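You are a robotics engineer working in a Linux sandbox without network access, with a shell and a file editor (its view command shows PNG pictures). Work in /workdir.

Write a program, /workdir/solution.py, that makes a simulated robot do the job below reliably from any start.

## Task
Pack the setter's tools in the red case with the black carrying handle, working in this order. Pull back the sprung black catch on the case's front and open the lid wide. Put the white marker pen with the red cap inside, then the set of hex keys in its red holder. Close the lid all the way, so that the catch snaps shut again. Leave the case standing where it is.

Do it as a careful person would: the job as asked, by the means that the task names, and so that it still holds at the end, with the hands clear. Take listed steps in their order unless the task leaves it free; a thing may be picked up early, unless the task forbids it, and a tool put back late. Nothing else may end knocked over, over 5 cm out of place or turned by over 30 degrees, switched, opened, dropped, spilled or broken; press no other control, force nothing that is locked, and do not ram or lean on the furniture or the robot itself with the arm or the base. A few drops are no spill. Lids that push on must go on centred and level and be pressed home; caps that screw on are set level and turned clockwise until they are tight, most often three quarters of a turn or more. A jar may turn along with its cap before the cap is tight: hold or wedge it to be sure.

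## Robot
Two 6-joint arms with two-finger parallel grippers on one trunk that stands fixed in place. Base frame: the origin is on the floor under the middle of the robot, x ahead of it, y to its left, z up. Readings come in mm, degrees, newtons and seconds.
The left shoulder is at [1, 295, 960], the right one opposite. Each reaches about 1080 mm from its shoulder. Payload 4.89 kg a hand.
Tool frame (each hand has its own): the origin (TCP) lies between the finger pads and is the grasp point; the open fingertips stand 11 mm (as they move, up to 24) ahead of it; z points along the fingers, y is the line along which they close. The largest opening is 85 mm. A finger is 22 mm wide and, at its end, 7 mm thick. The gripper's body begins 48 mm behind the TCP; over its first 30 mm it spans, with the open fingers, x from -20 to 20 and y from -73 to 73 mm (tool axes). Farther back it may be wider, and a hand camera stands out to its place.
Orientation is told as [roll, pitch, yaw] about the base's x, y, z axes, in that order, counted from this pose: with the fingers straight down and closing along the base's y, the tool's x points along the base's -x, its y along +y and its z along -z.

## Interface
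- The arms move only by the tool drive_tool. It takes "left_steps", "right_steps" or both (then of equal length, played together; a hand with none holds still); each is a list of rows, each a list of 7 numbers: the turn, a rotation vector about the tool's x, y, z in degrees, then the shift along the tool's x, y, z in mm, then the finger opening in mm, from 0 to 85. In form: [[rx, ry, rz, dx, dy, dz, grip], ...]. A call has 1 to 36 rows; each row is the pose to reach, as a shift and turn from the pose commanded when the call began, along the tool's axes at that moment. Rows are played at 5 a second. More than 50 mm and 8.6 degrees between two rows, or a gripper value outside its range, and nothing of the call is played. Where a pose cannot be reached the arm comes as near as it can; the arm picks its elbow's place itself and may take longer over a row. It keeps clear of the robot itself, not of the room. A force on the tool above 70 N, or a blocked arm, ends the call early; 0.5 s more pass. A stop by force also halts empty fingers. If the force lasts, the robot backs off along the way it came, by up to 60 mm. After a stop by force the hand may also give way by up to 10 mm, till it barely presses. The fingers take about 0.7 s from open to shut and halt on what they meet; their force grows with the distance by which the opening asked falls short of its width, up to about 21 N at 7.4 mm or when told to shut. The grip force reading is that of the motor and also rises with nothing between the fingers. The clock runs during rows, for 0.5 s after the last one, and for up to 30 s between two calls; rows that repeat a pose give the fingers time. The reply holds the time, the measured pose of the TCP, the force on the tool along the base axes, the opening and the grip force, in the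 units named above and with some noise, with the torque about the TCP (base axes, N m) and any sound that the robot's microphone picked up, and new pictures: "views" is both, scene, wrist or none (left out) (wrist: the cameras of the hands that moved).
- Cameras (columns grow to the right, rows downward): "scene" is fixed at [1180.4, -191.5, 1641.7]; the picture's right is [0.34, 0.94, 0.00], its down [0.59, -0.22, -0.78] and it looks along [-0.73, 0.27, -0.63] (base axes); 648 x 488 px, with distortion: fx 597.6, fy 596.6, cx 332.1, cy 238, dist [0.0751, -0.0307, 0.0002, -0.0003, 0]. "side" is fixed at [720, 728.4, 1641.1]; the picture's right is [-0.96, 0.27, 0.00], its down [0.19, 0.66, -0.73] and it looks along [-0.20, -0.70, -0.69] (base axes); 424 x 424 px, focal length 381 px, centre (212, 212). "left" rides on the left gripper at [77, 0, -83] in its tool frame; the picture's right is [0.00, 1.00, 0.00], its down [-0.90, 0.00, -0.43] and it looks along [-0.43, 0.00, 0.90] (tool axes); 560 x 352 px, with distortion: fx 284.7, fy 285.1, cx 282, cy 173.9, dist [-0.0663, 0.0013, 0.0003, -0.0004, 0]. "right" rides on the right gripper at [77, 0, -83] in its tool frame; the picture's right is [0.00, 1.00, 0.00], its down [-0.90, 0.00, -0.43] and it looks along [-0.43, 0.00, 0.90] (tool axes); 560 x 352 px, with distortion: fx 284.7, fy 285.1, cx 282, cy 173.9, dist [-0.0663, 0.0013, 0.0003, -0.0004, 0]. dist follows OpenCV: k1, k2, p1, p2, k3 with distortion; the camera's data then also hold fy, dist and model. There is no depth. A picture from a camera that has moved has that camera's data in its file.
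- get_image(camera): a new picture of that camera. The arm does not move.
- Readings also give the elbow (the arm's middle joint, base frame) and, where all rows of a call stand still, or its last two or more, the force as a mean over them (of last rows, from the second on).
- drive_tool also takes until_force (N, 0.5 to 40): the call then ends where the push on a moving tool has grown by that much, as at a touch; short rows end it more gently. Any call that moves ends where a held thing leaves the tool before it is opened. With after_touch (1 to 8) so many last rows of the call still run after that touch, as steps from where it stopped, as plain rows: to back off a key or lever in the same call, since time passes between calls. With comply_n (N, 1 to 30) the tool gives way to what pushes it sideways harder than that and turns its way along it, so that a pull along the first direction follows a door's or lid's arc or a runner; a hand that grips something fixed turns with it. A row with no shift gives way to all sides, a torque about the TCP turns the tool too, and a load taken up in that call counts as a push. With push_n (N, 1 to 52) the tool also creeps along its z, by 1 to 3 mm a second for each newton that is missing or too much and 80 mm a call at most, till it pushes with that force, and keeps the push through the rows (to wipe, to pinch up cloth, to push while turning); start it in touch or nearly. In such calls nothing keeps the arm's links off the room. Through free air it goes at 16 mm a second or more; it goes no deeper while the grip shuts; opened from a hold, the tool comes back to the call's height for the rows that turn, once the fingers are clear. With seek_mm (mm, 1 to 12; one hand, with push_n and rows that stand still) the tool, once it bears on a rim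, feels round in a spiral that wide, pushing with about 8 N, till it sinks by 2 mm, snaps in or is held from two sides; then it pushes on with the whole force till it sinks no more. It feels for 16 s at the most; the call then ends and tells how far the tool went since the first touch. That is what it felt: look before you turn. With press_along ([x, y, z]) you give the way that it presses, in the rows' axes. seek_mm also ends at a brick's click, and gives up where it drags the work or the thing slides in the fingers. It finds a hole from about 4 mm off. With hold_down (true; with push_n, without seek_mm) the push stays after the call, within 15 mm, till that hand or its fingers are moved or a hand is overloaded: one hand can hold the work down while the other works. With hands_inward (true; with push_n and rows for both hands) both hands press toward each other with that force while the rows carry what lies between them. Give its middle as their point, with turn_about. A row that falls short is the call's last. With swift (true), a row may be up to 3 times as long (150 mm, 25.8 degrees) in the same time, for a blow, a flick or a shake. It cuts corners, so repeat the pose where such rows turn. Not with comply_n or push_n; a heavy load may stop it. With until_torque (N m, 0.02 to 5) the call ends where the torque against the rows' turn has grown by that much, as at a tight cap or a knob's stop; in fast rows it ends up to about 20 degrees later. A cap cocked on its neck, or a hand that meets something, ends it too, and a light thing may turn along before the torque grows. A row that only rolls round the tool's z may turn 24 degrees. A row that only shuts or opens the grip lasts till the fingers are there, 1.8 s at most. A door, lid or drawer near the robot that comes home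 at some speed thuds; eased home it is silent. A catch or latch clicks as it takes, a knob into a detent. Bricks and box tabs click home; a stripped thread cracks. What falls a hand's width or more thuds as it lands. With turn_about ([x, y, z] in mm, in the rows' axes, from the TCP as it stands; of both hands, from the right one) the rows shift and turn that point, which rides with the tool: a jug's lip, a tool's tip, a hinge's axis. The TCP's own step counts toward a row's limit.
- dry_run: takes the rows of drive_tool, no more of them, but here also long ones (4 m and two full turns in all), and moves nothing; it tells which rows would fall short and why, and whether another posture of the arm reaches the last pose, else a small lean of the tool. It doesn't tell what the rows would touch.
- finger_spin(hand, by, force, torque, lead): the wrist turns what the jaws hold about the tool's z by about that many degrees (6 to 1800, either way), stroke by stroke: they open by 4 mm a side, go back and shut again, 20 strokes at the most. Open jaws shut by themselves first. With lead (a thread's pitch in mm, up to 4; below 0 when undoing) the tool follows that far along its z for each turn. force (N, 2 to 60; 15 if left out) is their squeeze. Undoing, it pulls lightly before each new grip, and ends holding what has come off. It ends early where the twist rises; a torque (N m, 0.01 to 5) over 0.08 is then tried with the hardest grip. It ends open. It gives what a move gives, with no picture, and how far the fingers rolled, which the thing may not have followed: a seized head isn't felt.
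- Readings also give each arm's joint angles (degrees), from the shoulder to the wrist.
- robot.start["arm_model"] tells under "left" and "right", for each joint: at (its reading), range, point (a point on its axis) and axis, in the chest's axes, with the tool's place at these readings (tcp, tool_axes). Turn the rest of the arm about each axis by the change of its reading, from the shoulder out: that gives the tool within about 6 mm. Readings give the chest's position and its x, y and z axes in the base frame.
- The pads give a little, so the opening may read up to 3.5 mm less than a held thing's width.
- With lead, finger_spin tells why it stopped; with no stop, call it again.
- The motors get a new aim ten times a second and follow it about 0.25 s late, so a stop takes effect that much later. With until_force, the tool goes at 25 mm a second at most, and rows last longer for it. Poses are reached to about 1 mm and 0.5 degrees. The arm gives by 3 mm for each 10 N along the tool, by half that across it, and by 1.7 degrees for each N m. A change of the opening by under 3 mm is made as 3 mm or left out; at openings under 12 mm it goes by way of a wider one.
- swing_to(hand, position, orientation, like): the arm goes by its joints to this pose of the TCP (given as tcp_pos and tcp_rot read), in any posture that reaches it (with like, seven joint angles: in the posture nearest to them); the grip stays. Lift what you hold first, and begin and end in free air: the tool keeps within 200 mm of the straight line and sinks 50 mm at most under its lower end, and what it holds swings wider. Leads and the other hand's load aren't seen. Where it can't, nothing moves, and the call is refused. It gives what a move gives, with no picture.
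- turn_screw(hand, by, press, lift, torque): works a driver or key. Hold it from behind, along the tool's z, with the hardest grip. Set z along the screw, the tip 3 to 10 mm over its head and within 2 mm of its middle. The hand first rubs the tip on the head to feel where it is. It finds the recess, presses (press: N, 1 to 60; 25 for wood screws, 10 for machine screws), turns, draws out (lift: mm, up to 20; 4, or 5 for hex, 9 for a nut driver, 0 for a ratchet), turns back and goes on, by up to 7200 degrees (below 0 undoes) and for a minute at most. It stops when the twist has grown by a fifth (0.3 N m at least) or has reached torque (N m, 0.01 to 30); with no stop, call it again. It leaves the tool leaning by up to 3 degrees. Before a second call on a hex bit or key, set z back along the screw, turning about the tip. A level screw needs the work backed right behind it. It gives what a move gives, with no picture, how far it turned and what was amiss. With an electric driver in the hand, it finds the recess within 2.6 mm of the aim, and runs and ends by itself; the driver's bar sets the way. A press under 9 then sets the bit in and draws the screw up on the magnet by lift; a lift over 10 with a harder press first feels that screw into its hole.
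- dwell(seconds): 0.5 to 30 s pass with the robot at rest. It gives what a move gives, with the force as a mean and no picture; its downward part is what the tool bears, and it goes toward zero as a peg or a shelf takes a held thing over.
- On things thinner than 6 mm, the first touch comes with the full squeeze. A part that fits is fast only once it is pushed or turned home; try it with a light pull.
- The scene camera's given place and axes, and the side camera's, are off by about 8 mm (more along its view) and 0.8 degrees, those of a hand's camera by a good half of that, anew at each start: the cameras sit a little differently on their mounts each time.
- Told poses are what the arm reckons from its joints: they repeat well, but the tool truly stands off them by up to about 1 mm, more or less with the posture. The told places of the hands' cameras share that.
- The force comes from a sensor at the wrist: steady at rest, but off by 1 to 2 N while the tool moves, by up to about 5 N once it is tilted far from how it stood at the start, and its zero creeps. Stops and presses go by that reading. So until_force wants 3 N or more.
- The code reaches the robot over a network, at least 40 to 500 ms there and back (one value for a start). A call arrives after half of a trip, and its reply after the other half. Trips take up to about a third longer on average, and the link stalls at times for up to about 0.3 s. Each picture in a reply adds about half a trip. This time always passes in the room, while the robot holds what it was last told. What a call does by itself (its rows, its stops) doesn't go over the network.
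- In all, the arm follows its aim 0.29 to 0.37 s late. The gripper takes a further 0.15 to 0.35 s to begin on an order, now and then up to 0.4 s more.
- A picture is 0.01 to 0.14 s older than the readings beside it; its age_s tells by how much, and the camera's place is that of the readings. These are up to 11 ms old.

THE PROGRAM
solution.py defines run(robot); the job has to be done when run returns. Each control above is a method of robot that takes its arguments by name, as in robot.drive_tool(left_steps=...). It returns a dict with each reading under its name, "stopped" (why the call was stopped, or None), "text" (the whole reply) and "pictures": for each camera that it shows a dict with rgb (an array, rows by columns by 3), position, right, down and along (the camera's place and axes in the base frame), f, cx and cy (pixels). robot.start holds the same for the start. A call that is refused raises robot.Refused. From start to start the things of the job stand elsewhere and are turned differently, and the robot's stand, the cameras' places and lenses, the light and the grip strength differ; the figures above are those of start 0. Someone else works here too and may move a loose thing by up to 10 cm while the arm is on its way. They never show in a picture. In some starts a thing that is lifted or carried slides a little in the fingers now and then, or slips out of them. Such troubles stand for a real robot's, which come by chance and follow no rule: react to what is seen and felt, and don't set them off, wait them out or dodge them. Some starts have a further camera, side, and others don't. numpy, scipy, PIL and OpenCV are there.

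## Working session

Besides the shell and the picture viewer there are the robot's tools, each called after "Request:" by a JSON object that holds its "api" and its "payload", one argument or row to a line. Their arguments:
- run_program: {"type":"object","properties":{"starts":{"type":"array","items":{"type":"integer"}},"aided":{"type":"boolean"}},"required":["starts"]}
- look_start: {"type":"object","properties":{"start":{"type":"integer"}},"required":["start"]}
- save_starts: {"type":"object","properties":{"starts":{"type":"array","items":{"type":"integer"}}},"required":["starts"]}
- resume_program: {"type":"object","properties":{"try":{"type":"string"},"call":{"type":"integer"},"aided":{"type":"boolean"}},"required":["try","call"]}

Start 0 reads:
time_s: 0.0
left_tcp_pos: [366.5, 127.2, 1285.3]
left_tcp_rot: [0.0, 0.1, 0.0]
left_wrist_force: [0.0, 0.0, 0.0]
left_wrist_torque: [0.0, 0.0, 0.0]
left_opening: 85.3
left_grip_force: 0.0
left_joint angles: [25.2, -8.2, 0.0, 76.2, 67.9, 89.9, 25.3]
left_elbow: [1.9, 440.0, 1381.1]
right_tcp_pos: [343.4, -180.5, 1304.3]
right_tcp_rot: [0.1, 0.0, 0.0]
right_wrist_force: [0.0, 0.0, 0.0]
right_wrist_torque: [0.0, 0.0, 0.0]
right_opening: 85.3
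right_grip_force: 0.1
right_joint angles: [18.9, -14.3, 0.0, 77.9, 63.6, 89.9, 19.0]
right_elbow: [-42.1, -447.9, 1372.0]
chest position: [-0.1, -0.0, 959.9]
chest axes: [[1.0, 0.0, 0.0], [0.0, 1.0, 0.0], [0.0, 0.0, 1.0]]
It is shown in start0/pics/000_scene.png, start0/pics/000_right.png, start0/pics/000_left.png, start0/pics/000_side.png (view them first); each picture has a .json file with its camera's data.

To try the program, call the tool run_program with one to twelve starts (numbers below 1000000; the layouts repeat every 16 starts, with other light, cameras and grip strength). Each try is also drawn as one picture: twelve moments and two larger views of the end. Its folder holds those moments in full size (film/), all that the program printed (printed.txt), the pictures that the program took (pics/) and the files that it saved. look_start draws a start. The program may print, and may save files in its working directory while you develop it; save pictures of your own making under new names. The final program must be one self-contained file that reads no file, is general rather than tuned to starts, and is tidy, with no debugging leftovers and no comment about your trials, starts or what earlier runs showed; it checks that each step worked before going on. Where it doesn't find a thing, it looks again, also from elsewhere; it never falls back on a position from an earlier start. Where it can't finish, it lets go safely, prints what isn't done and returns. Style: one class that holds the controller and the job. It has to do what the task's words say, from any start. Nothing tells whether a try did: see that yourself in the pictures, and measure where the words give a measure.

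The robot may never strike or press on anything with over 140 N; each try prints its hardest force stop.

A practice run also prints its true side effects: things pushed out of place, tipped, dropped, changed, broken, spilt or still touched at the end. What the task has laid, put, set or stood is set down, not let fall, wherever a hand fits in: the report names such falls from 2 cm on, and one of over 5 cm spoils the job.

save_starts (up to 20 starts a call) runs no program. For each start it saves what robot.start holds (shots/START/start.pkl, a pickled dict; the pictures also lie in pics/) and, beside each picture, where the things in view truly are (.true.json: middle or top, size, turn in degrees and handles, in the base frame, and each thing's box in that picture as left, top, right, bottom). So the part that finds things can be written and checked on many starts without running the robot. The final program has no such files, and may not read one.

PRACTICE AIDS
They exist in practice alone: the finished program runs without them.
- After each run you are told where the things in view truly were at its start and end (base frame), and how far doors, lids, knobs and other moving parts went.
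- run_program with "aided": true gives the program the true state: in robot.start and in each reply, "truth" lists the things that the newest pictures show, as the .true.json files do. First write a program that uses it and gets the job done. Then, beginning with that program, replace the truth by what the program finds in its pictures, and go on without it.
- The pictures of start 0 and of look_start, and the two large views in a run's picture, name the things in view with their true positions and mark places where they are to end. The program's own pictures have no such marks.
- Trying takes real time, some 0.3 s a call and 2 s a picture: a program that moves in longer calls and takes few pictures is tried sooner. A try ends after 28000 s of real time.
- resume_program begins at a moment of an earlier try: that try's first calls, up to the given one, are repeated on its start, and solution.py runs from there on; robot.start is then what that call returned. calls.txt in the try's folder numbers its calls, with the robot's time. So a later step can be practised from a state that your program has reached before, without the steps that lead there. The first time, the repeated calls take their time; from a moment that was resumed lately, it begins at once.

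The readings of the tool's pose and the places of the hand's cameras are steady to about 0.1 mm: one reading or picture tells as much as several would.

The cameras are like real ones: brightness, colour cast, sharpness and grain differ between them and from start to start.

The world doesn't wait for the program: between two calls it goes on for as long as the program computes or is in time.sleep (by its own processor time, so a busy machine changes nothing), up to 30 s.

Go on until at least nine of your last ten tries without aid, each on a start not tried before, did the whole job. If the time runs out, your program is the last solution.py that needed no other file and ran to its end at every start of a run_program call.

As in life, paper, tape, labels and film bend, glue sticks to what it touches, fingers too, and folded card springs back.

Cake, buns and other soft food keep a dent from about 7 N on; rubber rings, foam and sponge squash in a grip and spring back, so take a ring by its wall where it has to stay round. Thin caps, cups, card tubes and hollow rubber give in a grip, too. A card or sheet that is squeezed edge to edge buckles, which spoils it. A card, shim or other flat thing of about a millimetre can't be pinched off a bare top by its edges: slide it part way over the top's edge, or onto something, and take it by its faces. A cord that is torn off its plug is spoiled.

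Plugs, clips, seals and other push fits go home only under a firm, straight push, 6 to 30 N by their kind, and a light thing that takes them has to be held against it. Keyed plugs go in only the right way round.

```bash
cd /workdir; ls -laR . | head -50; cat start0/pics/*.json; nproc; free -g; python3 -V; pip list 2>/dev/null
```

```text
.:
total 16
drwxr-xr-x  4 agent agent 4096 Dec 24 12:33 .
drwxr-xr-x 22 root  root  4096 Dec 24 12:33 ..
drwxr-xr-x  2 agent agent 4096 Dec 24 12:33 pics
drwxr-xr-x  3 agent agent 4096 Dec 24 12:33 start0

./pics:
total 8
drwxr-xr-x 2 agent agent 4096 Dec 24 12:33 .
drwxr-xr-x 4 agent agent 4096 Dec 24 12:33 ..

./start0:
total 12
drwxr-xr-x 3 agent agent 4096 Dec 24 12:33 .
drwxr-xr-x 4 agent agent 4096 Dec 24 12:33 ..
drwxr-xr-x 2 agent agent 4096 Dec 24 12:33 pics

./start0/pics:
total 1176
drwxr-xr-x 2 agent agent   4096 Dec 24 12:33 .
drwxr-xr-x 3 agent agent   4096 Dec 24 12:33 ..
-rw-r--r-- 1 agent agent    273 Jan  1  1970 000_left.json
-rw-r--r-- 1 agent agent 291017 Jan  1  1970 000_left.png
-rw-r--r-- 1 agent agent    271 Jan  1  1970 000_right.json
-rw-r--r-- 1 agent agent 231119 Jan  1  1970 000_right.png
-rw-r--r-- 1 agent agent    276 Jan  1  1970 000_scene.json
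-rw-r--r-- 1 agent agent 392255 Jan  1  1970 000_scene.png
-rw-r--r-- 1 agent agent    195 Jan  1  1970 000_side.json
-rw-r--r-- 1 agent agent 257286 Jan  1  1970 000_side.png
{"position": [289.6, 126.7, 1368.2], "right": [-0.0006, 1.0, 0.0016], "down": [0.9036, -0.0002, 0.4283], "along": [0.4283, 0.0017, -0.9036], "f": 284.7, "cx": 282.0, "cy": 173.9, "fy": 285.1, "dist": [-0.0663, 0.0013, 0.0003, -0.0004, 0], "model": "radial", "age_s": 0.042}{"position": [267.2, -181.3, 1387.3], "right": [0.0006, 1.0, 0.0035], "down": [0.9028, -0.002, 0.4301], "along": [0.4301, 0.0029, -0.9028], "f": 284.7, "cx": 282.0, "cy": 173.9, "fy": 285.1, "dist": [-0.0663, 0.0013, 0.0003, -0.0004, 0], "model": "radial", "age_s": 0.04}{"position": [1180.4, -191.5, 1641.7], "right": [0.3429, 0.9394, 0.0], "down": [0.5933, -0.2166, -0.7753], "along": [-0.7283, 0.2659, -0.6316], "f": 597.6, "cx": 332.1, "cy": 238.0, "fy": 596.6, "dist": [0.0751, -0.0307, 0.0002, -0.0003, 0], "model": "radial", "age_s": 0.081}{"position": [720.0, 728.4, 1641.1], "right": [-0.9624, 0.2716, 0.0], "down": [0.186, 0.6593, -0.7285], "along": [-0.1978, -0.7011, -0.6851], "f": 380.9, "cx": 212.0, "cy": 212.0, "age_s": 0.063}2
               total        used        free      shared  buff/cache   available
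Mem:               3           0           3           0           0           3
Swap:              0           0           0
Python 3.13.15
```

View /workdir/start0/pics/000_scene.png

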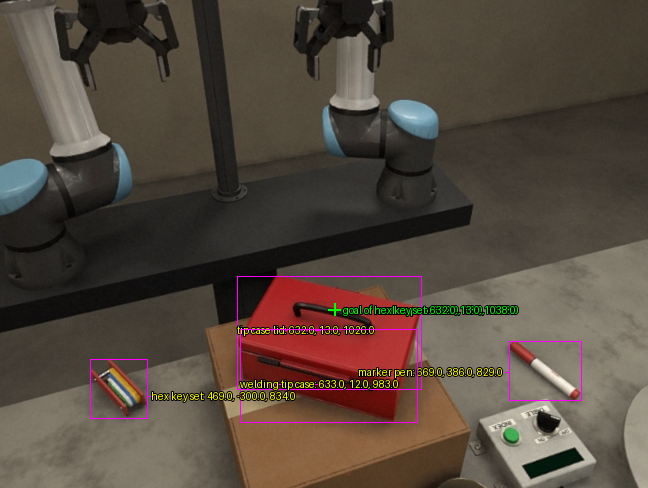

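View /workdir/start0/pics/000_right.png

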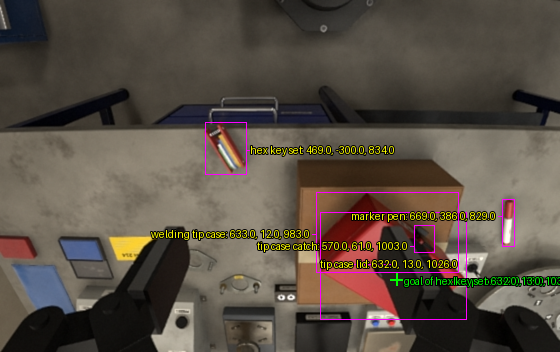

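View /workdir/start0/pics/000_left.png

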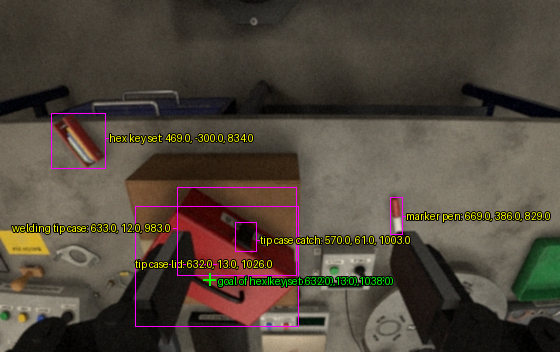

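View /workdir/start0/pics/000_side.png

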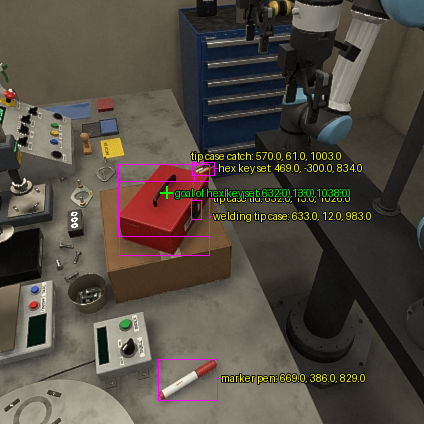

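Request:
{"api": "save_starts", "payload": {
  "starts": [0,1,2,3,4,5,6,7,8,9,10,11,12,13,14,15]
}}

```text
shots/0: start.pkl, pics/000_scene.true.json, pics/000_right.true.json, pics/000_left.true.json, pics/000_side.true.json
shots/1: start.pkl, pics/000_scene.true.json, pics/000_right.true.json, pics/000_left.true.json, pics/000_side.true.json
shots/2: start.pkl, pics/000_scene.true.json, pics/000_right.true.json, pics/000_left.true.json, pics/000_side.true.json
shots/3: start.pkl, pics/000_scene.true.json, pics/000_right.true.json, pics/000_left.true.json, pics/000_side.true.json
shots/4: start.pkl, pics/000_scene.true.json, pics/000_right.true.json, pics/000_left.true.json, pics/000_side.true.json
shots/5: start.pkl, pics/000_scene.true.json, pics/000_right.true.json, pics/000_left.true.json, pics/000_side.true.json
shots/6: start.pkl, pics/000_scene.true.json, pics/000_right.true.json, pics/000_left.true.json, pics/000_side.true.json
shots/7: start.pkl, pics/000_scene.true.json, pics/000_right.true.json, pics/000_left.true.json, pics/000_side.true.json
shots/8: start.pkl, pics/000_scene.true.json, pics/000_right.true.json, pics/000_left.true.json, pics/000_side.true.json
shots/9: start.pkl, pics/000_scene.true.json, pics/000_right.true.json, pics/000_left.true.json, pics/000_side.true.json
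shots/10: start.pkl, pics/000_scene.true.json, pics/000_right.true.json, pics/000_left.true.json, pics/000_side.true.json
shots/11: start.pkl, pics/000_scene.true.json, pics/000_right.true.json, pics/000_left.true.json, pics/000_side.true.json
shots/12: start.pkl, pics/000_scene.true.json, pics/000_right.true.json, pics/000_left.true.json, pics/000_side.true.json
shots/13: start.pkl, pics/000_scene.true.json, pics/000_right.true.json, pics/000_left.true.json, pics/000_side.true.json
shots/14: start.pkl, pics/000_scene.true.json, pics/000_right.true.json, pics/000_left.true.json, pics/000_side.true.json
shots/15: start.pkl, pics/000_scene.true.json, pics/000_right.true.json, pics/000_left.true.json, pics/000_side.true.json
```

```bash
cd /workdir; ls -R shots | head -40; python3 -c "
import numpy, scipy, cv2, PIL
print(numpy.__version__, scipy.__version__, cv2.__version__, PIL.__version__)
try:
    import matplotlib; print(matplotlib.__version__)
except Exception as e: print(e)
"
```

```text
shots:
0
1
10
11
12
13
14
15
2
3
4
5
6
7
8
9

shots/0:
pics
start.pkl

shots/0/pics:
000_left.json
000_left.png
000_left.true.json
000_right.json
000_right.png
000_right.true.json
000_scene.json
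000_scene.png
000_scene.true.json
000_side.json
000_side.png
000_side.true.json

shots/1:
pics
start.pkl

2.3.5 1.16.1 4.12.0 12.3.0
No module named 'matplotlib'
```

```bash
cd /workdir; cat shots/0/pics/000_scene.true.json; echo; cat shots/0/pics/000_left.true.json; echo; python3 -c "
import pickle
s=pickle.load(open('shots/0/start.pkl','rb'))
for k,v in s.items():
    if k=='pictures':
        for c,p in v.items(): print(c,{a:(b if a!='rgb' else b.shape) for a,b in p.items()})
    else: print(k,repr(v))
"
```

```text
{"time_s": 0.0, "things": [{"name": "tip case lid", "centre": [632.0, 13.0, 1026.0], "handles": [[632.0, 13.0, 1055.0]], "moves": "turns", "axis": [0.61, 0.79, 0.0], "pivot": [691.0, -32.0, 1013.0], "now": -0.0, "shut_open": [0.0, 100.0], "box": [237, 276, 421, 389]}, {"name": "marker pen", "centre": [669.0, 386.0, 829.0], "size": [135.0, 20.0, 18.0], "yaw": -163.0, "tilt": 0, "foot_top_z": [820.0, 838.0], "box": [509, 341, 581, 400]}, {"name": "welding tip case", "centre": [633.0, 12.0, 983.0], "size": [220.0, 154.0, 67.0], "yaw": -128.0, "tilt": 0, "foot_top_z": [950.0, 1017.0], "box": [240, 329, 417, 422]}, {"name": "hex key set", "centre": [469.0, -300.0, 834.0], "size": [105.0, 36.0, 28.0], "yaw": -154.0, "tilt": 0, "foot_top_z": [820.0, 848.0], "box": [90, 359, 147, 418]}, {"name": "tip case catch", "centre": [570.0, 61.0, 1003.0], "handles": [[565.0, 65.0, 991.0]], "moves": "turns", "axis": [0.61, 0.79, 0.0], "pivot": [572.0, 59.0, 1024.0], "now": -0.0, "shut_open": [0.0, 40.0]}]}
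{"time_s": 0.0, "things": [{"name": "tip case lid", "centre": [632.0, 13.0, 1026.0], "handles": [[632.0, 13.0, 1055.0]], "moves": "turns", "axis": [0.61, 0.79, 0.0], "pivot": [691.0, -32.0, 1013.0], "now": -0.0, "shut_open": [0.0, 100.0], "box": [135, 206, 298, 326]}, {"name": "marker pen", "centre": [669.0, 386.0, 829.0], "size": [135.0, 20.0, 18.0], "yaw": -163.0, "tilt": 0, "foot_top_z": [820.0, 838.0], "box": [390, 197, 402, 234]}, {"name": "welding tip case", "centre": [633.0, 12.0, 983.0], "size": [220.0, 154.0, 67.0], "yaw": -128.0, "tilt": 0, "foot_top_z": [950.0, 1017.0], "box": [177, 187, 296, 275]}, {"name": "hex key set", "centre": [469.0, -300.0, 834.0], "size": [105.0, 36.0, 28.0], "yaw": -154.0, "tilt": 0, "foot_top_z": [820.0, 848.0], "box": [51, 113, 105, 168]}, {"name": "tip case catch", "centre": [570.0, 61.0, 1003.0], "handles": [[565.0, 65.0, 991.0]], "moves": "turns", "axis": [0.61, 0.79, 0.0], "pivot": [572.0, 59.0, 1024.0], "now": -0.0, "shut_open": [0.0, 40.0], "box": [235, 222, 256, 251]}]}
stopped None
text 'time_s: 0.0\nleft_tcp_pos: [366.5, 127.2, 1285.3]\nleft_tcp_rot: [0.0, 0.1, 0.0]\nleft_wrist_force: [0.0, 0.0, 0.0]\nleft_wrist_torque: [0.0, 0.0, 0.0]\nleft_opening: 85.3\nleft_grip_force: 0.0\nleft_joint angles: [25.2, -8.2, 0.0, 76.2, 67.9, 89.9, 25.3]\nleft_elbow: [1.9, 440.0, 1381.1]\nright_tcp_pos: [343.4, -180.5, 1304.3]\nright_tcp_rot: [0.1, 0.0, 0.0]\nright_wrist_force: [0.0, 0.0, 0.0]\nright_wrist_torque: [0.0, 0.0, 0.0]\nright_opening: 85.3\nright_grip_force: 0.1\nright_joint angles: [18.9, -14.3, 0.0, 77.9, 63.6, 89.9, 19.0]\nright_elbow: [-42.1, -447.9, 1372.0]\nchest position: [-0.1, -0.0, 959.9]\nchest axes: [[1.0, 0.0, 0.0], [0.0, 1.0, 0.0], [0.0, 0.0, 1.0]]'
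time_s 0.0
left_tcp_pos [366.5, 127.2, 1285.3]
left_tcp_rot [0.0, 0.1, 0.0]
left_wrist_force [0.0, 0.0, 0.0]
left_wrist_torque [0.0, 0.0, 0.0]
left_opening 85.3
left_grip_force 0.0
left_joint angles [25.2, -8.2, 0.0, 76.2, 67.9, 89.9, 25.3]
left_elbow [1.9, 440.0, 1381.1]
right_tcp_pos [343.4, -180.5, 1304.3]
right_tcp_rot [0.1, 0.0, 0.0]
right_wrist_force [0.0, 0.0, 0.0]
right_wrist_torque [0.0, 0.0, 0.0]
right_opening 85.3
right_grip_force 0.1
right_joint angles [18.9, -14.3, 0.0, 77.9, 63.6, 89.9, 19.0]
right_elbow [-42.1, -447.9, 1372.0]
chest position [-0.1, -0.0, 959.9]
chest axes [[1.0, 0.0, 0.0], [0.0, 1.0, 0.0], [0.0, 0.0, 1.0]]
scene {'position': array([1180.4, -191.5, 1641.7]), 'right': array([0.3429, 0.9394, 0.    ]), 'down': array([ 0.5933, -0.2166, -0.7753]), 'along': array([-0.7283,  0.2659, -0.6316]), 'f': 597.6, 'cx': 332.1, 'cy': 238.0, 'fy': 596.6, 'dist': array([ 0.0751, -0.0307,  0.0002, -0.0003,  0.    ]), 'model': 'radial', 'age_s': 0.081, 'rgb': (488, 648, 3)}
right {'position': array([ 267.2, -181.3, 1387.3]), 'right': array([6.0e-04, 1.0e+00, 3.5e-03]), 'down': array([ 0.9028, -0.002 ,  0.4301]), 'along': array([ 0.4301,  0.0029, -0.9028]), 'f': 284.7, 'cx': 282.0, 'cy': 173.9, 'fy': 285.1, 'dist': array([-0.0663,  0.0013,  0.0003, -0.0004,  0.    ]), 'model': 'radial', 'age_s': 0.04, 'rgb': (352, 560, 3)}
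left {'position': array([ 289.6,  126.7, 1368.2]), 'right': array([-6.0e-04,  1.0e+00,  1.6e-03]), 'down': array([ 9.036e-01, -2.000e-04,  4.283e-01]), 'along': array([ 0.4283,  0.0017, -0.9036]), 'f': 284.7, 'cx': 282.0, 'cy': 173.9, 'fy': 285.1, 'dist': array([-0.0663,  0.0013,  0.0003, -0.0004,  0.    ]), 'model': 'radial', 'age_s': 0.042, 'rgb': (352, 560, 3)}
side {'position': array([ 720. ,  728.4, 1641.1]), 'right': array([-0.9624,  0.2716,  0.    ]), 'down': array([ 0.186 ,  0.6593, -0.7285]), 'along': array([-0.1978, -0.7011, -0.6851]), 'f': 380.9, 'cx': 212.0, 'cy': 212.0, 'age_s': 0.063, 'rgb': (424, 424, 3)}
arm_model {'left': {'at': [25.24, -8.22, 0.0, 76.21, 67.9, 89.94, 25.28], 'range': [[-170.0, 170.0], [-95.0, 112.0], [0.0, 0.0], [2.0, 164.0], [-66.0, 273.0], [-170.0, 170.0], [-175.0, 175.0]], 'point': [[60.0, 420.0, 0.0], [1.2, 295.2, 0.0], [1.2, 295.2, 0.0], [2.0, 439.6, 420.6], [330.8, 284.6, 567.5], [276.6, 169.8, 567.5], [366.9, 127.1, 467.4]], 'axis': [[0.0, 0.0, -1.0], [0.4264, 0.9046, 0.0], [0.0, 0.0, 0.0], [0.4264, 0.9046, 0.0], [-0.4264, -0.9046, 0.0], [0.9046, -0.4264, -0.0016], [0.0019, 0.0003, 1.0]], 'slides': [False, False, False, False, False, False, False], 'tcp': [366.6, 127.0, 325.3], 'tool_axes': [[-1.0, -0.0007, 0.0019], [-0.0007, 1.0, -0.0003], [-0.0019, -0.0003, -1.0]]}, 'right': {'at': [18.93, -14.33, 0.0, 77.89, 63.56, 89.92, 18.96], 'range': [[-170.0, 170.0], [-95.0, 112.0], [0.0, 0.0], [2.0, 164.0], [-66.0, 273.0], [-170.0, 170.0], [-175.0, 175.0]], 'point': [[60.0, -420.0, 0.0], [15.2, -289.5, 0.0], [15.2, -289.5, 0.0], [-41.8, -447.5, 411.8], [290.2, -333.7, 586.4], [249.0, -213.5, 586.4], [343.6, -180.9, 486.4]], 'axis': [[0.0, 0.0, 1.0], [-0.3244, 0.9459, 0.0], [0.0, 0.0, 0.0], [-0.3244, 0.9459, 0.0], [0.3244, -0.9459, 0.0],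 [-0.9459, -0.3244, -0.0002], [-0.0003, 0.0015, -1.0]], 'slides': [False, False, False, False, False, False, False], 'tcp': [343.5, -180.7, 344.3], 'tool_axes': [[-1.0, 0.0005, 0.0003], [0.0005, 1.0, 0.0015], [-0.0003, 0.0015, -1.0]]}}
```

```bash
cd /workdir; mkdir -p view; python3 -c "
import cv2, numpy as np
for cam in ['scene','left','right','side']:
  for g in range(4):
    ims=[cv2.imread(f'shots/{i}/pics/000_{cam}.png') for i in range(g*4,g*4+4)]
    ims=[im if im is not None else np.zeros((424,424,3),np.uint8) for im in ims]
    cv2.imwrite(f'view/{cam}_{g}.png',np.vstack([np.hstack(ims[:2]),np.hstack(ims[2:])]))
"
```

```text
(no output)
```

View /workdir/view/scene_0.png

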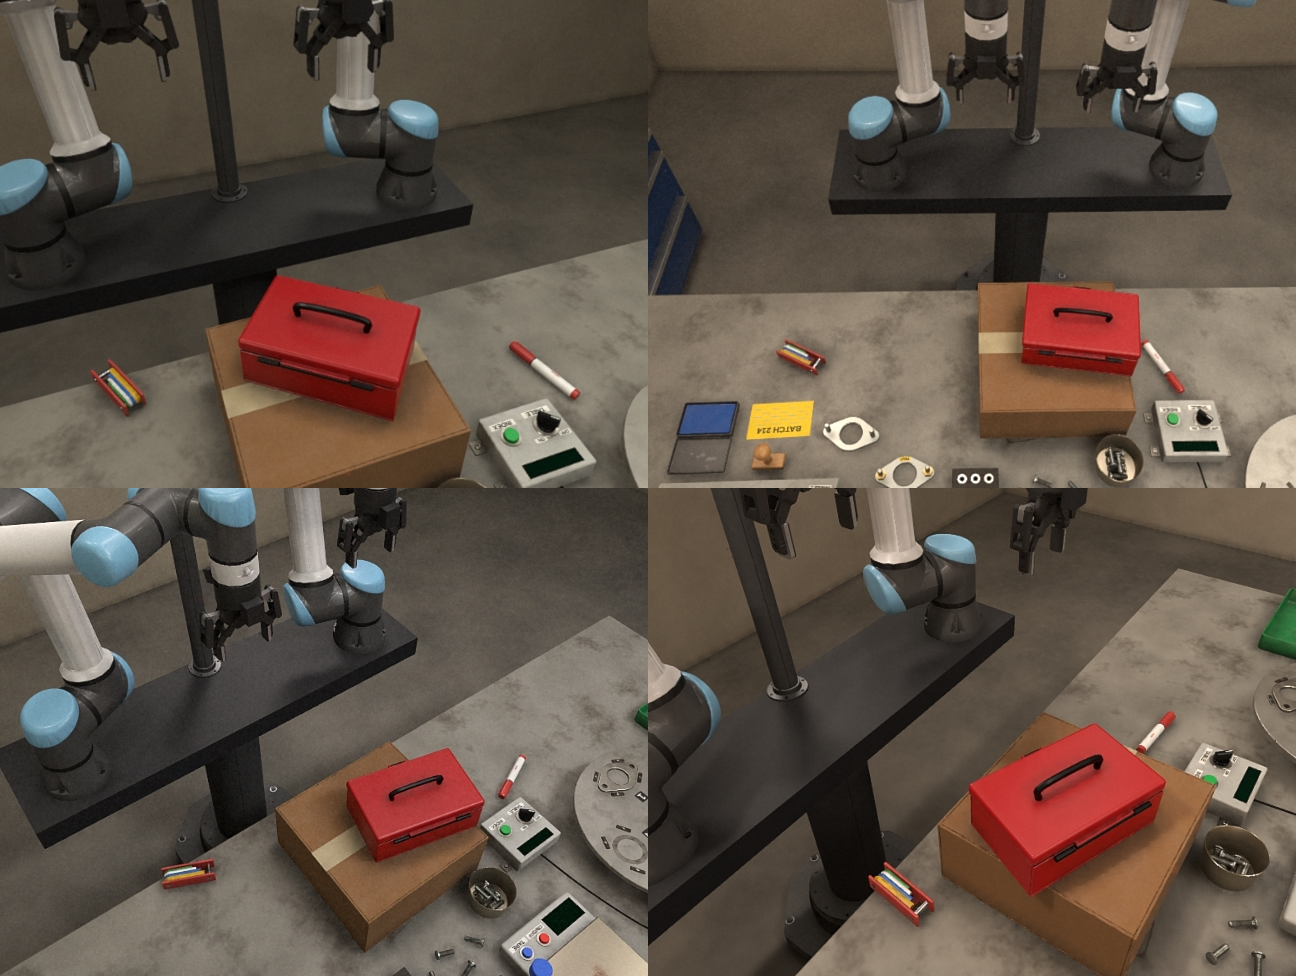

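View /workdir/view/scene_1.png

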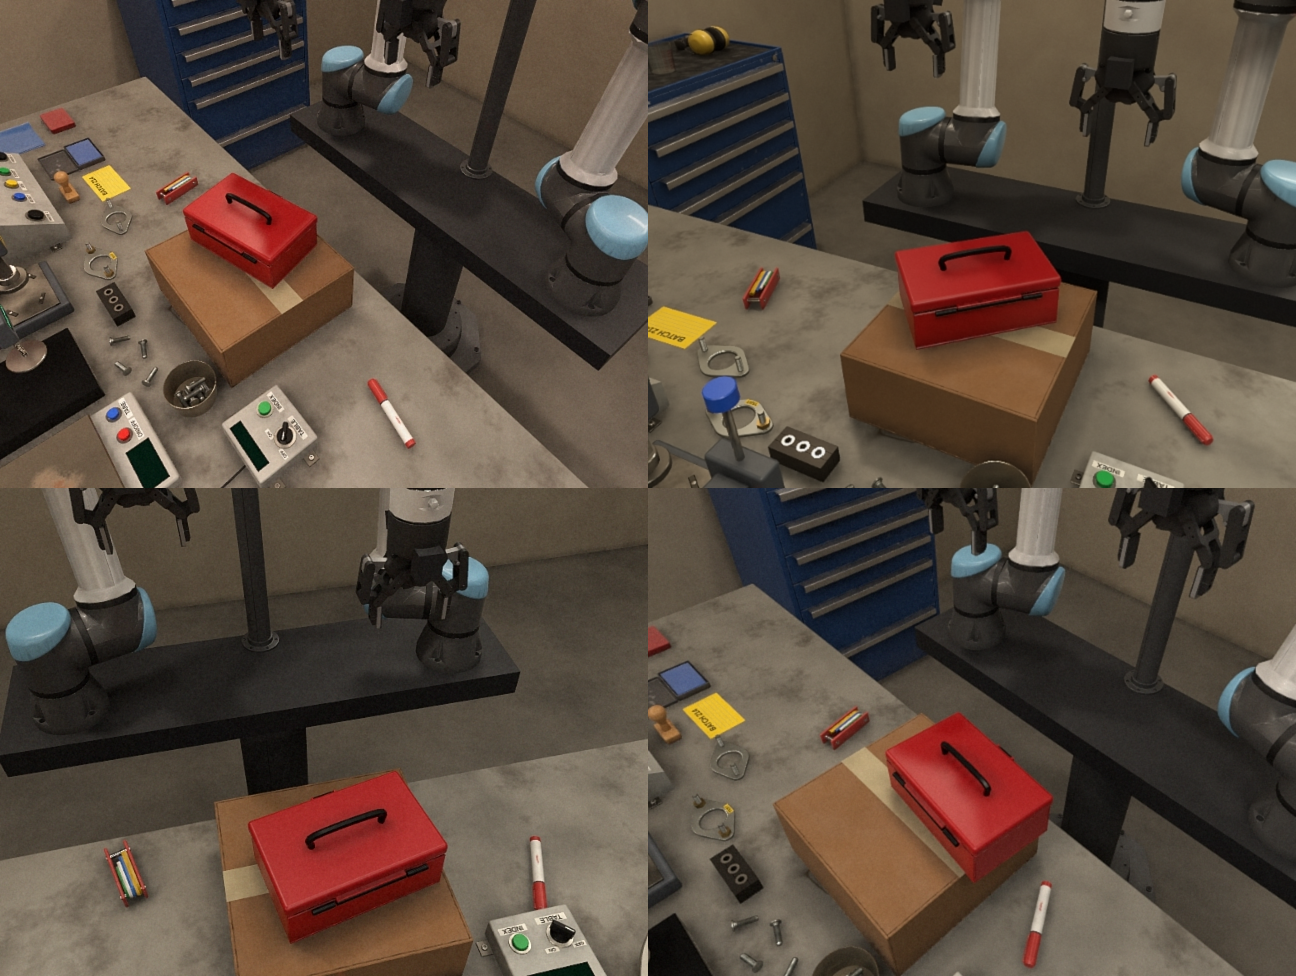

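View /workdir/view/scene_2.png

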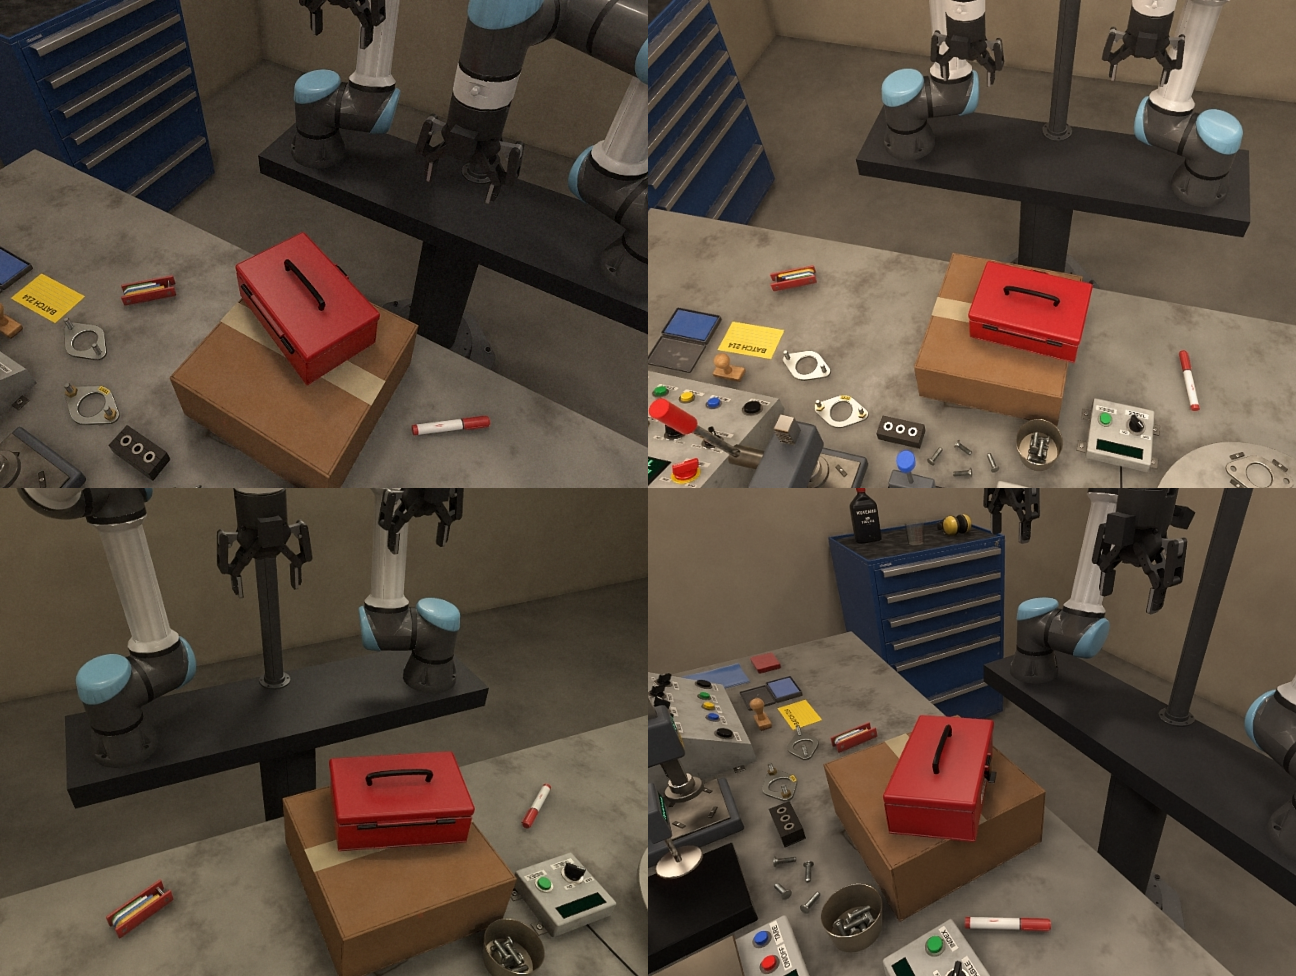

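View /workdir/view/scene_3.png

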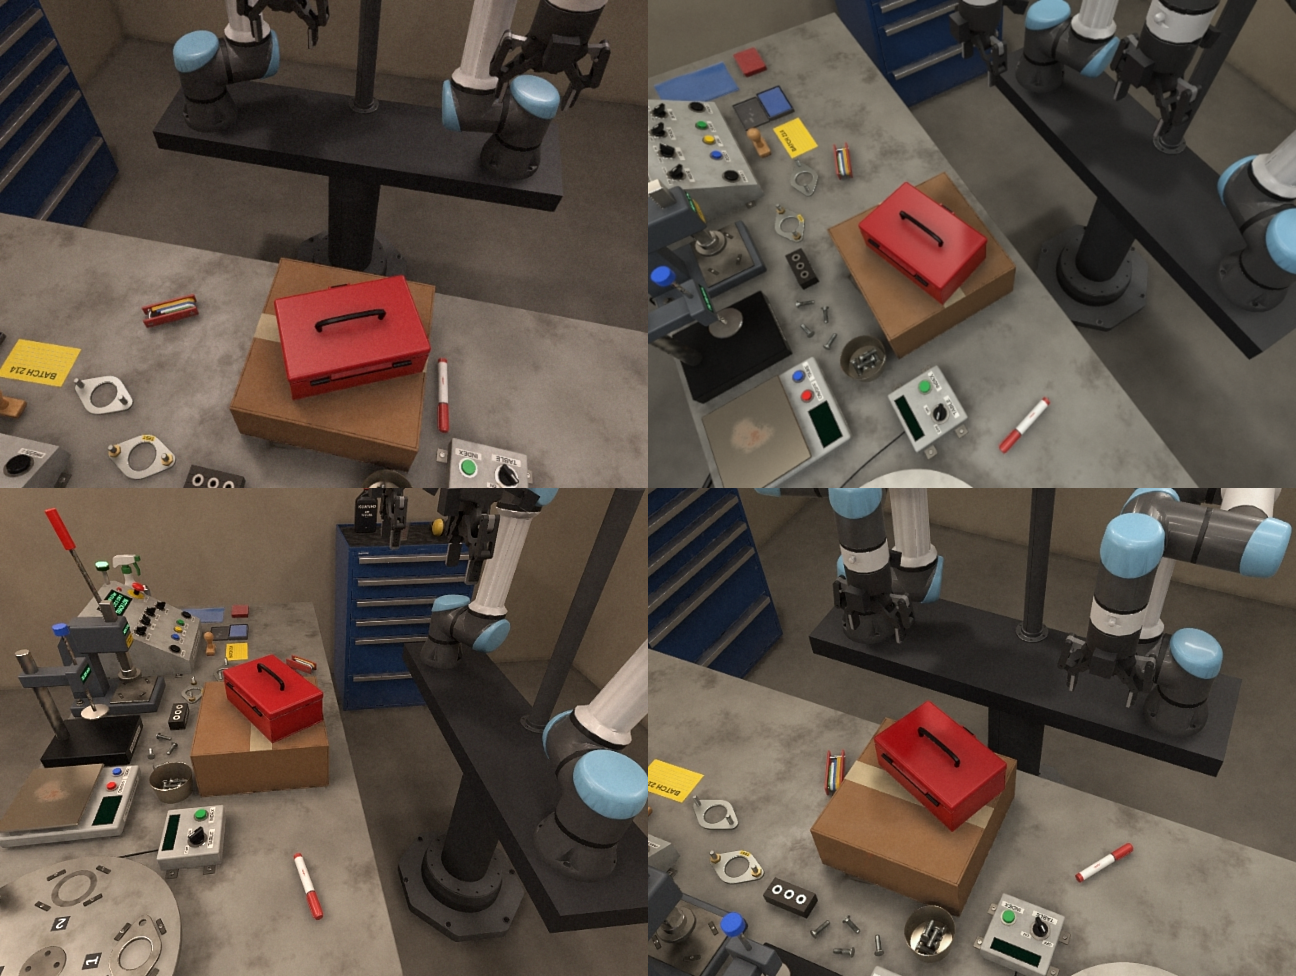

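```bash
cd /workdir; cat > tr.py <<'E'
import json,glob,pickle,sys
import numpy as np
for i in map(int,sys.argv[1:]):
    T={}
    for f in glob.glob(f'shots/{i}/pics/*.true.json'):
        for t in json.load(open(f))['things']: T[t['name']]=t
    s=pickle.load(open(f'shots/{i}/start.pkl','rb'))
    print(i,[k for k in s if isinstance(s[k],dict) and 'rgb' in s[k]], s['chest position'], s['left_tcp_pos'], s['right_tcp_pos'], s['scene']['position'])
    for n,t in sorted(T.items()):
        print('   ',n,{k:v for k,v in t.items() if k not in('name','box','moves','now','tilt')})
E
python3 tr.py 0 1 2 3 4 5 6 7 8 9 10 11 12 13 14 15 | sed "s/'//g; s/\.0//g"
```

```text
Traceback (most recent call last):
  File "/workdir/tr.py", line 8, in <module>
    print(i,[k for k in s if isinstance(s[k],dict) and 'rgb' in s[k]], s['chest position'], s['left_tcp_pos'], s['right_tcp_pos'], s['scene']['position'])
                                                                                                                                   ~^^^^^^^^^
KeyError: 'scene'
```

```bash
cd /workdir; cat > tr.py <<'E'
import json,glob,pickle,sys
import numpy as np
for i in map(int,sys.argv[1:]):
    T={}
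    for f in glob.glob(f'shots/{i}/pics/*.true.json'):
        for t in json.load(open(f))['things']: T[t['name']]=t
    s=pickle.load(open(f'shots/{i}/start.pkl','rb'))
    print(i,list(s['pictures']), s['chest position'], s['left_tcp_pos'], s['right_tcp_pos'], s['pictures']['scene']['position'])
    for n,t in sorted(T.items()):
        print('   ',n[-5:],*[v for k,v in t.items() if k not in('name','box','moves','now','tilt','shut_open')])
E
python3 tr.py 0 1 2 3 4 5 6 7 8 9 10 11 12 13 14 15 | sed "s/'//g; s/\.0\b//g; s/,//g"
```

```text
0 [scene right left side] [-0.1 -0 959.9] [366.5 127.2 1285.3] [343.4 -180.5 1304.3] [1180.4 -191.5 1641.7]
    y set [469 -300 834] [105 36 28] -154 [820 848]
    r pen [669 386 829] [135 20 18] -163 [820 838]
    catch [570 61 1003] [[565 65 991]] [0.61 0.79 0] [572 59 1024]
    e lid [632 13 1026] [[632 13 1055]] [0.61 0.79 0] [691 -32 1013]
     case [633 12 983] [220 154 67] -128 [950 1017]
1 [scene right left side] [-0 0 959.9] [370 114.7 1294.6] [364.5 -132.4 1316.8] [1373.7 -157.3 2132.9]
    y set [662 -542 834] [105 36 28] 63 [820 848]
    r pen [695 254 829] [135 20 18] 26 [820 838]
    catch [617 64 1003] [[611 65 991]] [0.14 0.99 0] [620 63 1024]
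    e lid [694 53 1026] [[695 53 1055]] [0.14 0.99 0] [768 43 1013]
     case [696 53 983] [220 154 67] -98 [950 1017]
2 [scene right left side] [-0.2 0.1 960] [328.8 204.3 1313.3] [371.9 -111.3 1275.6] [1158.7 -515.1 2070.3]
    y set [463 -341 834] [105 36 28] 65 [820 848]
    r pen [677 383 829] [135 20 18] -68 [820 838]
    catch [597 78 1003] [[592 79 991]] [0.24 0.97 0] [601 77 1024]
    e lid [673 59 1026] [[674 59 1055]] [0.24 0.97 0] [746 41 1013]
     case [675 59 983] [220 154 67] -104 [950 1017]
3 [scene right left side] [0.1 0 960] [453.6 139.3 1208.5] [343.4 -180.1 1332.5] [ 836.3 -581.2 1601.4]
    y set [475 -264 834] [105 36 28] -6 [820 848]
    r pen [652 298 829] [135 20 18] 86 [820 838]
    arton [650 -50 885] [300 300 130] -90 [820 950]
    catch [572 -67 1003] [[566 -65 991]] [0.37 0.93 0] [575 -68 1024]
    e lid [644 -96 1026] [[645 -96 1055]] [0.37 0.93 0] [714 -123 1013]
     case [646 -96 983] [220 154 67] -112 [950 1017]
4 [scene right left side] [-0.1 -0.1 960.2] [370.6 116.1 1313.4] [438.1 -181.7 1259.9] [ 925.   606.  1724.6]
    y set [619 -414 834] [105 36 28] 12 [820 848]
    r pen [600 373 829] [135 20 18] -100 [820 838]
    catch [541 -52 1003] [[535 -54 991]] [-0.26 0.96 0] [544 -51 1024]
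    e lid [616 -31 1026] [[617 -31 1055]] [-0.26 0.96 0] [688 -12 1013]
     case [618 -31 983] [220 154 67] -75 [950 1017]
5 [scene right left side] [0 0 960.2] [453.5 139.6 1209.1] [418.3 -223.5 1255.2] [1304.4  290.6 1539.3]
    y set [605 -487 834] [105 36 28] 23 [820 848]
    r pen [581 311 829] [135 20 18] 46 [820 838]
    arton [650 0 885] [300 300 130] -90 [820 950]
    catch [564 -66 1003] [[559 -70 991]] [-0.65 0.76 0] [567 -64 1024]
    e lid [624 -16 1026] [[624 -15 1055]] [-0.65 0.76 0] [680 33 1013]
     case [625 -14 983] [220 154 67] -49 [950 1017]
6 [scene right left side] [-0 -0.2 959.9] [447.3 157.9 1209.1] [347.4 -172.8 1307.7] [1134.  -112.3 1705.4]
    y set [515 -305 834] [105 36 28] -164 [820 848]
    r pen [666 334 829] [135 20 18] -23 [820 838]
    arton [650 0 885] [300 300 130] -90 [820 950]
    catch [585 2 1003] [[579 1 991]] [-0.18 0.98 0] [589 3 1024]
    e lid [662 17 1026] [[663 17 1055]] [-0.18 0.98 0] [736 31 1013]
     case [664 17 983] [220 154 67] -79 [950 1017]
7 [scene right left side] [-0.1 0 960] [338.2 189.6 1330] [365.9 -129.5 1270.1] [ 871.3  459.6 1647.6]
    y set [524 -325 834] [105 36 28] 12 [820 848]
    r pen [544 235 829] [135 20 18] 30 [820 838]
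    catch [457 74 1003] [[451 74 991]] [0.09 1 0] [461 74 1024]
    e lid [535 67 1026] [[536 67 1055]] [0.09 1 0] [610 60 1013]
     case [537 67 983] [220 154 67] -95 [950 1017]
8 [scene right left side] [0.1 0 960.1] [465.6 93.8 1209.4] [337.8 -190.6 1314.5] [1095.5  241.2 1749.9]
    y set [686 -442 834] [105 36 28] 136 [820 848]
    r pen [628 213 829] [135 20 18] 129 [820 838]
    arton [700 -50 885] [300 300 130] -90 [820 950]
    catch [569 -45 1003] [[563 -42 991]] [0.4 0.92 0] [572 -46 1024]
    e lid [640 -76 1026] [[641 -76 1055]] [0.4 0.92 0] [709 -105 1013]
     case [642 -76 983] [220 154 67] -113 [950 1017]
9 [scene right left side] [0 -0 960.1] [339.5 185.9 1336.7] [357.7 -152.1 1295.6] [1431.6  143.6 2124.4]
    y set [625 -536 834] [105 36 28] -63 [820 848]
    r pen [683 409 829] [135 20 18] -167 [820 838]
    catch [615 60 1003] [[609 60 991]] [0.05 1 0] [619 60 1024]
    e lid [693 56 1026] [[694 56 1055]] [0.05 1 0] [768 52 1013]
     case [695 56 983] [220 154 67] -93 [950 1017]
10 [scene right left side] [-0.1 0 960] [350.7 165.7 1333.3] [371.2 -115.5 1307.9] [1199.4 -322.3 1698.6]
    y set [554 -430 834] [105 36 28] 114 [820 848]
    r pen [598 374 829] [135 20 18] -56 [820 838]
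    catch [537 47 1003] [[531 49 991]] [0.27 0.96 0] [540 46 1024]
    e lid [612 26 1026] [[613 26 1055]] [0.27 0.96 0] [684 6 1013]
     case [614 26 983] [220 154 67] -106 [950 1017]
11 [scene right left side] [-0.1 -0 960] [360.9 144.9 1269.2] [341.9 -184 1299.5] [ 944.4  623.7 1541.8]
    y set [674 -362 834] [105 36 28] -175 [820 848]
    r pen [660 256 829] [135 20 18] 144 [820 838]
    catch [587 102 1003] [[583 106 991]] [0.67 0.74 0] [590 100 1024]
    e lid [646 49 1026] [[646 49 1055]] [0.67 0.74 0] [701 -1 1013]
     case [647 48 983] [220 154 67] -132 [950 1017]
12 [scene right left side] [-0.1 0 960.1] [456.9 324.1 1280.7] [379.8 -79.4 1278.6] [1132.2  160.9 1765.7]
    y set [701 -263 834] [105 36 28] -60 [820 848]
    r pen [754 296 829] [135 20 18] 5 [820 838]
    catch [686 82 1003] [[680 79 991]] [-0.42 0.91 0] [689 83 1024]
    e lid [756 115 1026] [[757 115 1055]] [-0.42 0.91 0] [824 146 1013]
     case [758 115 983] [220 154 67] -65 [950 1017]
13 [scene right left side] [0.1 -0 959.9] [352 162.7 1302.7] [450.1 -149.9 1208.8] [ 855.1  502.7 1866.4]
    y set [725 -407 834] [105 36 28] -109 [820 848]
    r pen [697 403 829] [135 20 18] 12 [820 838]
    arton [700 0 885] [300 300 130] -90 [820 950]
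    catch [619 -9 1003] [[613 -11 991]] [-0.32 0.95 0] [622 -8 1024]
    e lid [693 16 1026] [[694 16 1055]] [-0.32 0.95 0] [764 39 1013]
     case [695 16 983] [220 154 67] -72 [950 1017]
14 [scene right left side] [-0.1 -0 960.1] [326.9 209.4 1330.9] [373.6 -104.7 1301.8] [ 636.7  900.8 1565.4]
    y set [576 -373 834] [105 36 28] -41 [820 848]
    r pen [623 458 829] [135 20 18] 103 [820 838]
    catch [602 10 1003] [[596 7 991]] [-0.5 0.87 0] [605 12 1024]
    e lid [669 50 1026] [[670 50 1055]] [-0.5 0.87 0] [734 87 1013]
     case [671 50 983] [220 154 67] -60 [950 1017]
15 [scene right left side] [0.1 -0.1 959.9] [479.4 290.6 1241.1] [454.9 -131.7 1208.9] [1225.   387.6 2012.9]
    y set [551 -235 834] [105 36 28] -153 [820 848]
    r pen [536 374 829] [135 20 18] 145 [820 838]
    witch [731 302 872] [[731 302 878]] [0 0 -1] [731 302 860]
    arton [600 0 885] [300 300 130] -90 [820 950]
    catch [475 55 1003] [[469 58 991]] [0.4 0.92 0] [478 54 1024]
    e lid [546 24 1026] [[547 24 1055]] [0.4 0.92 0] [615 -6 1013]
     case [548 23 983] [220 154 67] -114 [950 1017]
```

View /workdir/view/left_0.png

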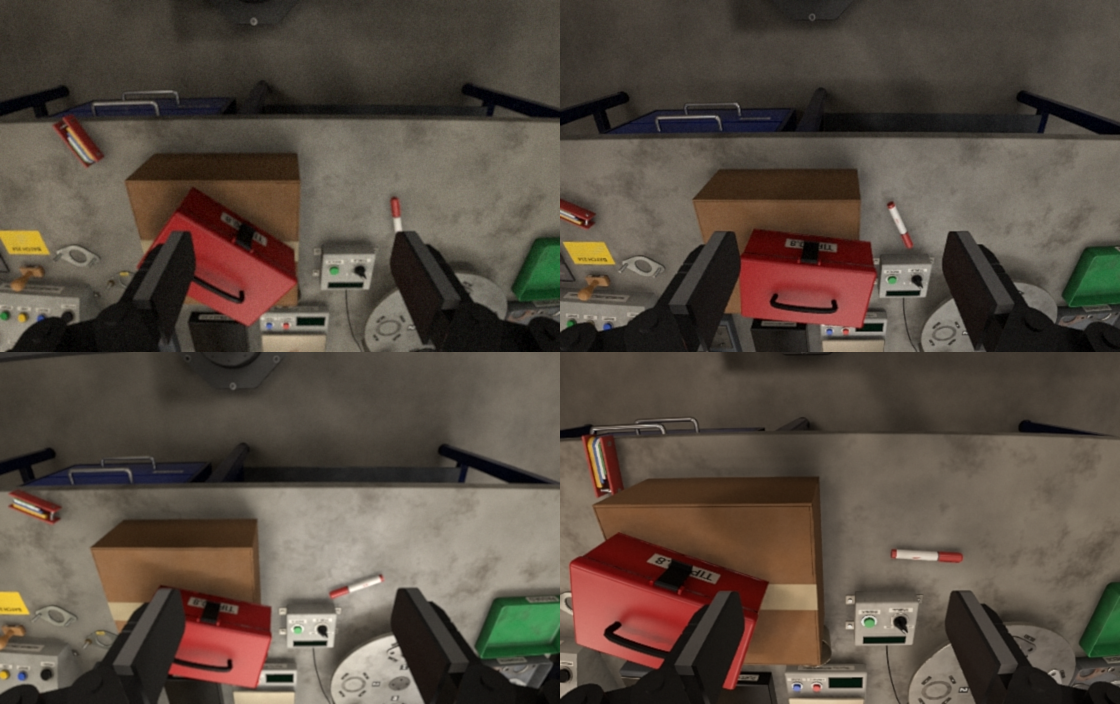

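```bash
cd /workdir; mkdir -p dev; cat > dev/base.py <<'E'
import numpy as np, cv2, pickle
from scipy.spatial.transform import Rotation as Rot
R0=np.diag([-1.,1,-1])
def rpy(a): return Rot.from_euler('xyz',a,degrees=True).as_matrix()@R0
def rv(v): return Rot.from_rotvec(v,degrees=True).as_matrix()
def to_rpy(R): return Rot.from_matrix(R@R0).as_euler('xyz',degrees=True)
Z=np.array([0,0,1.])
class B:
    def __init__(s,robot):
        s.r=robot; s.last=robot.start; s.truth={}
        s.take(robot.start)
        s.grip={h:min(85,s.last[h+'_opening']) for h in('left','right')}
    def take(s,rep):
        if 'left_tcp_pos' in rep or 'right_tcp_pos' in rep: s.last={**s.last,**rep}
        for t in rep.get('truth') or []: s.truth[t['name']]=t
        return rep
    def pose(s,h): return np.array(s.last[h+'_tcp_pos'],float),rpy(s.last[h+'_tcp_rot'])
    def rows(s,h,way,mm=40,deg=7,start=None):
        p0,Ra=start or s.pose(h); p,R=p0,Ra; rows=[]
        for w in way:
            q,Q=w[0],w[1]; g=w[2] if len(w)>2 else s.grip[h]
            d=Rot.from_matrix(R.T@Q).as_rotvec(degrees=True)
            n=max(1,int(np.ceil(max(np.linalg.norm(q-p)/mm,np.linalg.norm(d)/deg))))
            for k in range(1,n+1):
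                pk=p+(q-p)*k/n; Rk=R@rv(d*k/n)
                rows.append([*Rot.from_matrix(Ra.T@Rk).as_rotvec(degrees=True),*(Ra.T@(pk-p0)),g])
            p,R=q,Q; s.grip[h]=g
        return [[float(x) for x in r] for r in rows]
    def go(s,h,way,mm=40,deg=7,**kw):
        rows=s.rows(h,way,mm,deg)
        rep=s.take(s.r.drive_tool(**{h+'_steps':rows},**kw))
        s.say(h,rep,way[-1]); return rep
    def say(s,h,rep,w=None):
        p,R=s.pose(h)
        e='' if w is None else 'err %s %.1f'%(np.round(p-w[0],1),np.degrees(Rot.from_matrix(R.T@w[1]).magnitude()))
        print(h,'t',rep['time_s'],rep[h+'_tcp_pos'],rep[h+'_tcp_rot'],'F',rep[h+'_wrist_force'],'op',rep[h+'_opening'],rep[h+'_grip_force'],e,rep['stopped'] or '',[ (k,v) for k,v in rep.items() if 'sound' in k])
    def frame(s):
        t=s.truth['tip case lid']; a=np.array(t['axis']); 
        c=s.truth['welding tip case']; yaw=c['yaw']+90
        s.yaw=yaw; s.C=rv([0,0,yaw]); 
        s.o=np.array([*t['centre'][:2],0.])
    def P(s,x,y,z): return s.o+s.C@np.array([x,y,z],float)
    def O(s,roll,pitch,yaw): return s.C@rpy([roll,pitch,yaw])
E
cat > dev/e1.py <<'E'
def run(robot):
    b=B(robot); b.frame()
    print([m for m in dir(robot) if not m.startswith('_')])
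    h='left'
    p,R=b.pose('right')
    b.go('right',[(np.array([380,-380,1300.]),R)])
    rep=b.go(h,[(b.P(-120,0,1150),b.O(0,0,0))],views='wrist')
    print(rep['text']); print(list(rep))
    b.go(h,[(b.P(-115,0,1010),b.O(0,-10,0))],views='wrist')
    b.go(h,[(b.P(-105,0,1000),b.O(0,-30,0))],views='wrist')
    b.go(h,[(b.P(-130,0,1100),b.O(0,0,0))])
    b.go(h,[(b.P(-135,10,1100),b.O(0,0,-60))])
    b.go(h,[(b.P(-135,10,1000),b.O(0,-15,-60))],views='wrist')
    b.go(h,[(b.P(-135,10,1100),b.O(0,0,-60))])
    b.go(h,[(b.P(-135,20,1100),b.O(0,0,-90))])
    b.go(h,[(b.P(-135,20,1000),b.O(0,-20,-90))],views='wrist')
    b.go(h,[(b.P(-135,20,1100),b.O(0,0,-90))])
    b.go(h,[(b.P(-90,20,1100),b.O(0,0,-90))],views='wrist')
    rep=robot.get_image(camera='scene'); print(rep['text'],list(rep))
E
cat dev/base.py dev/e1.py > solution.py
```

```text
(no output)
```

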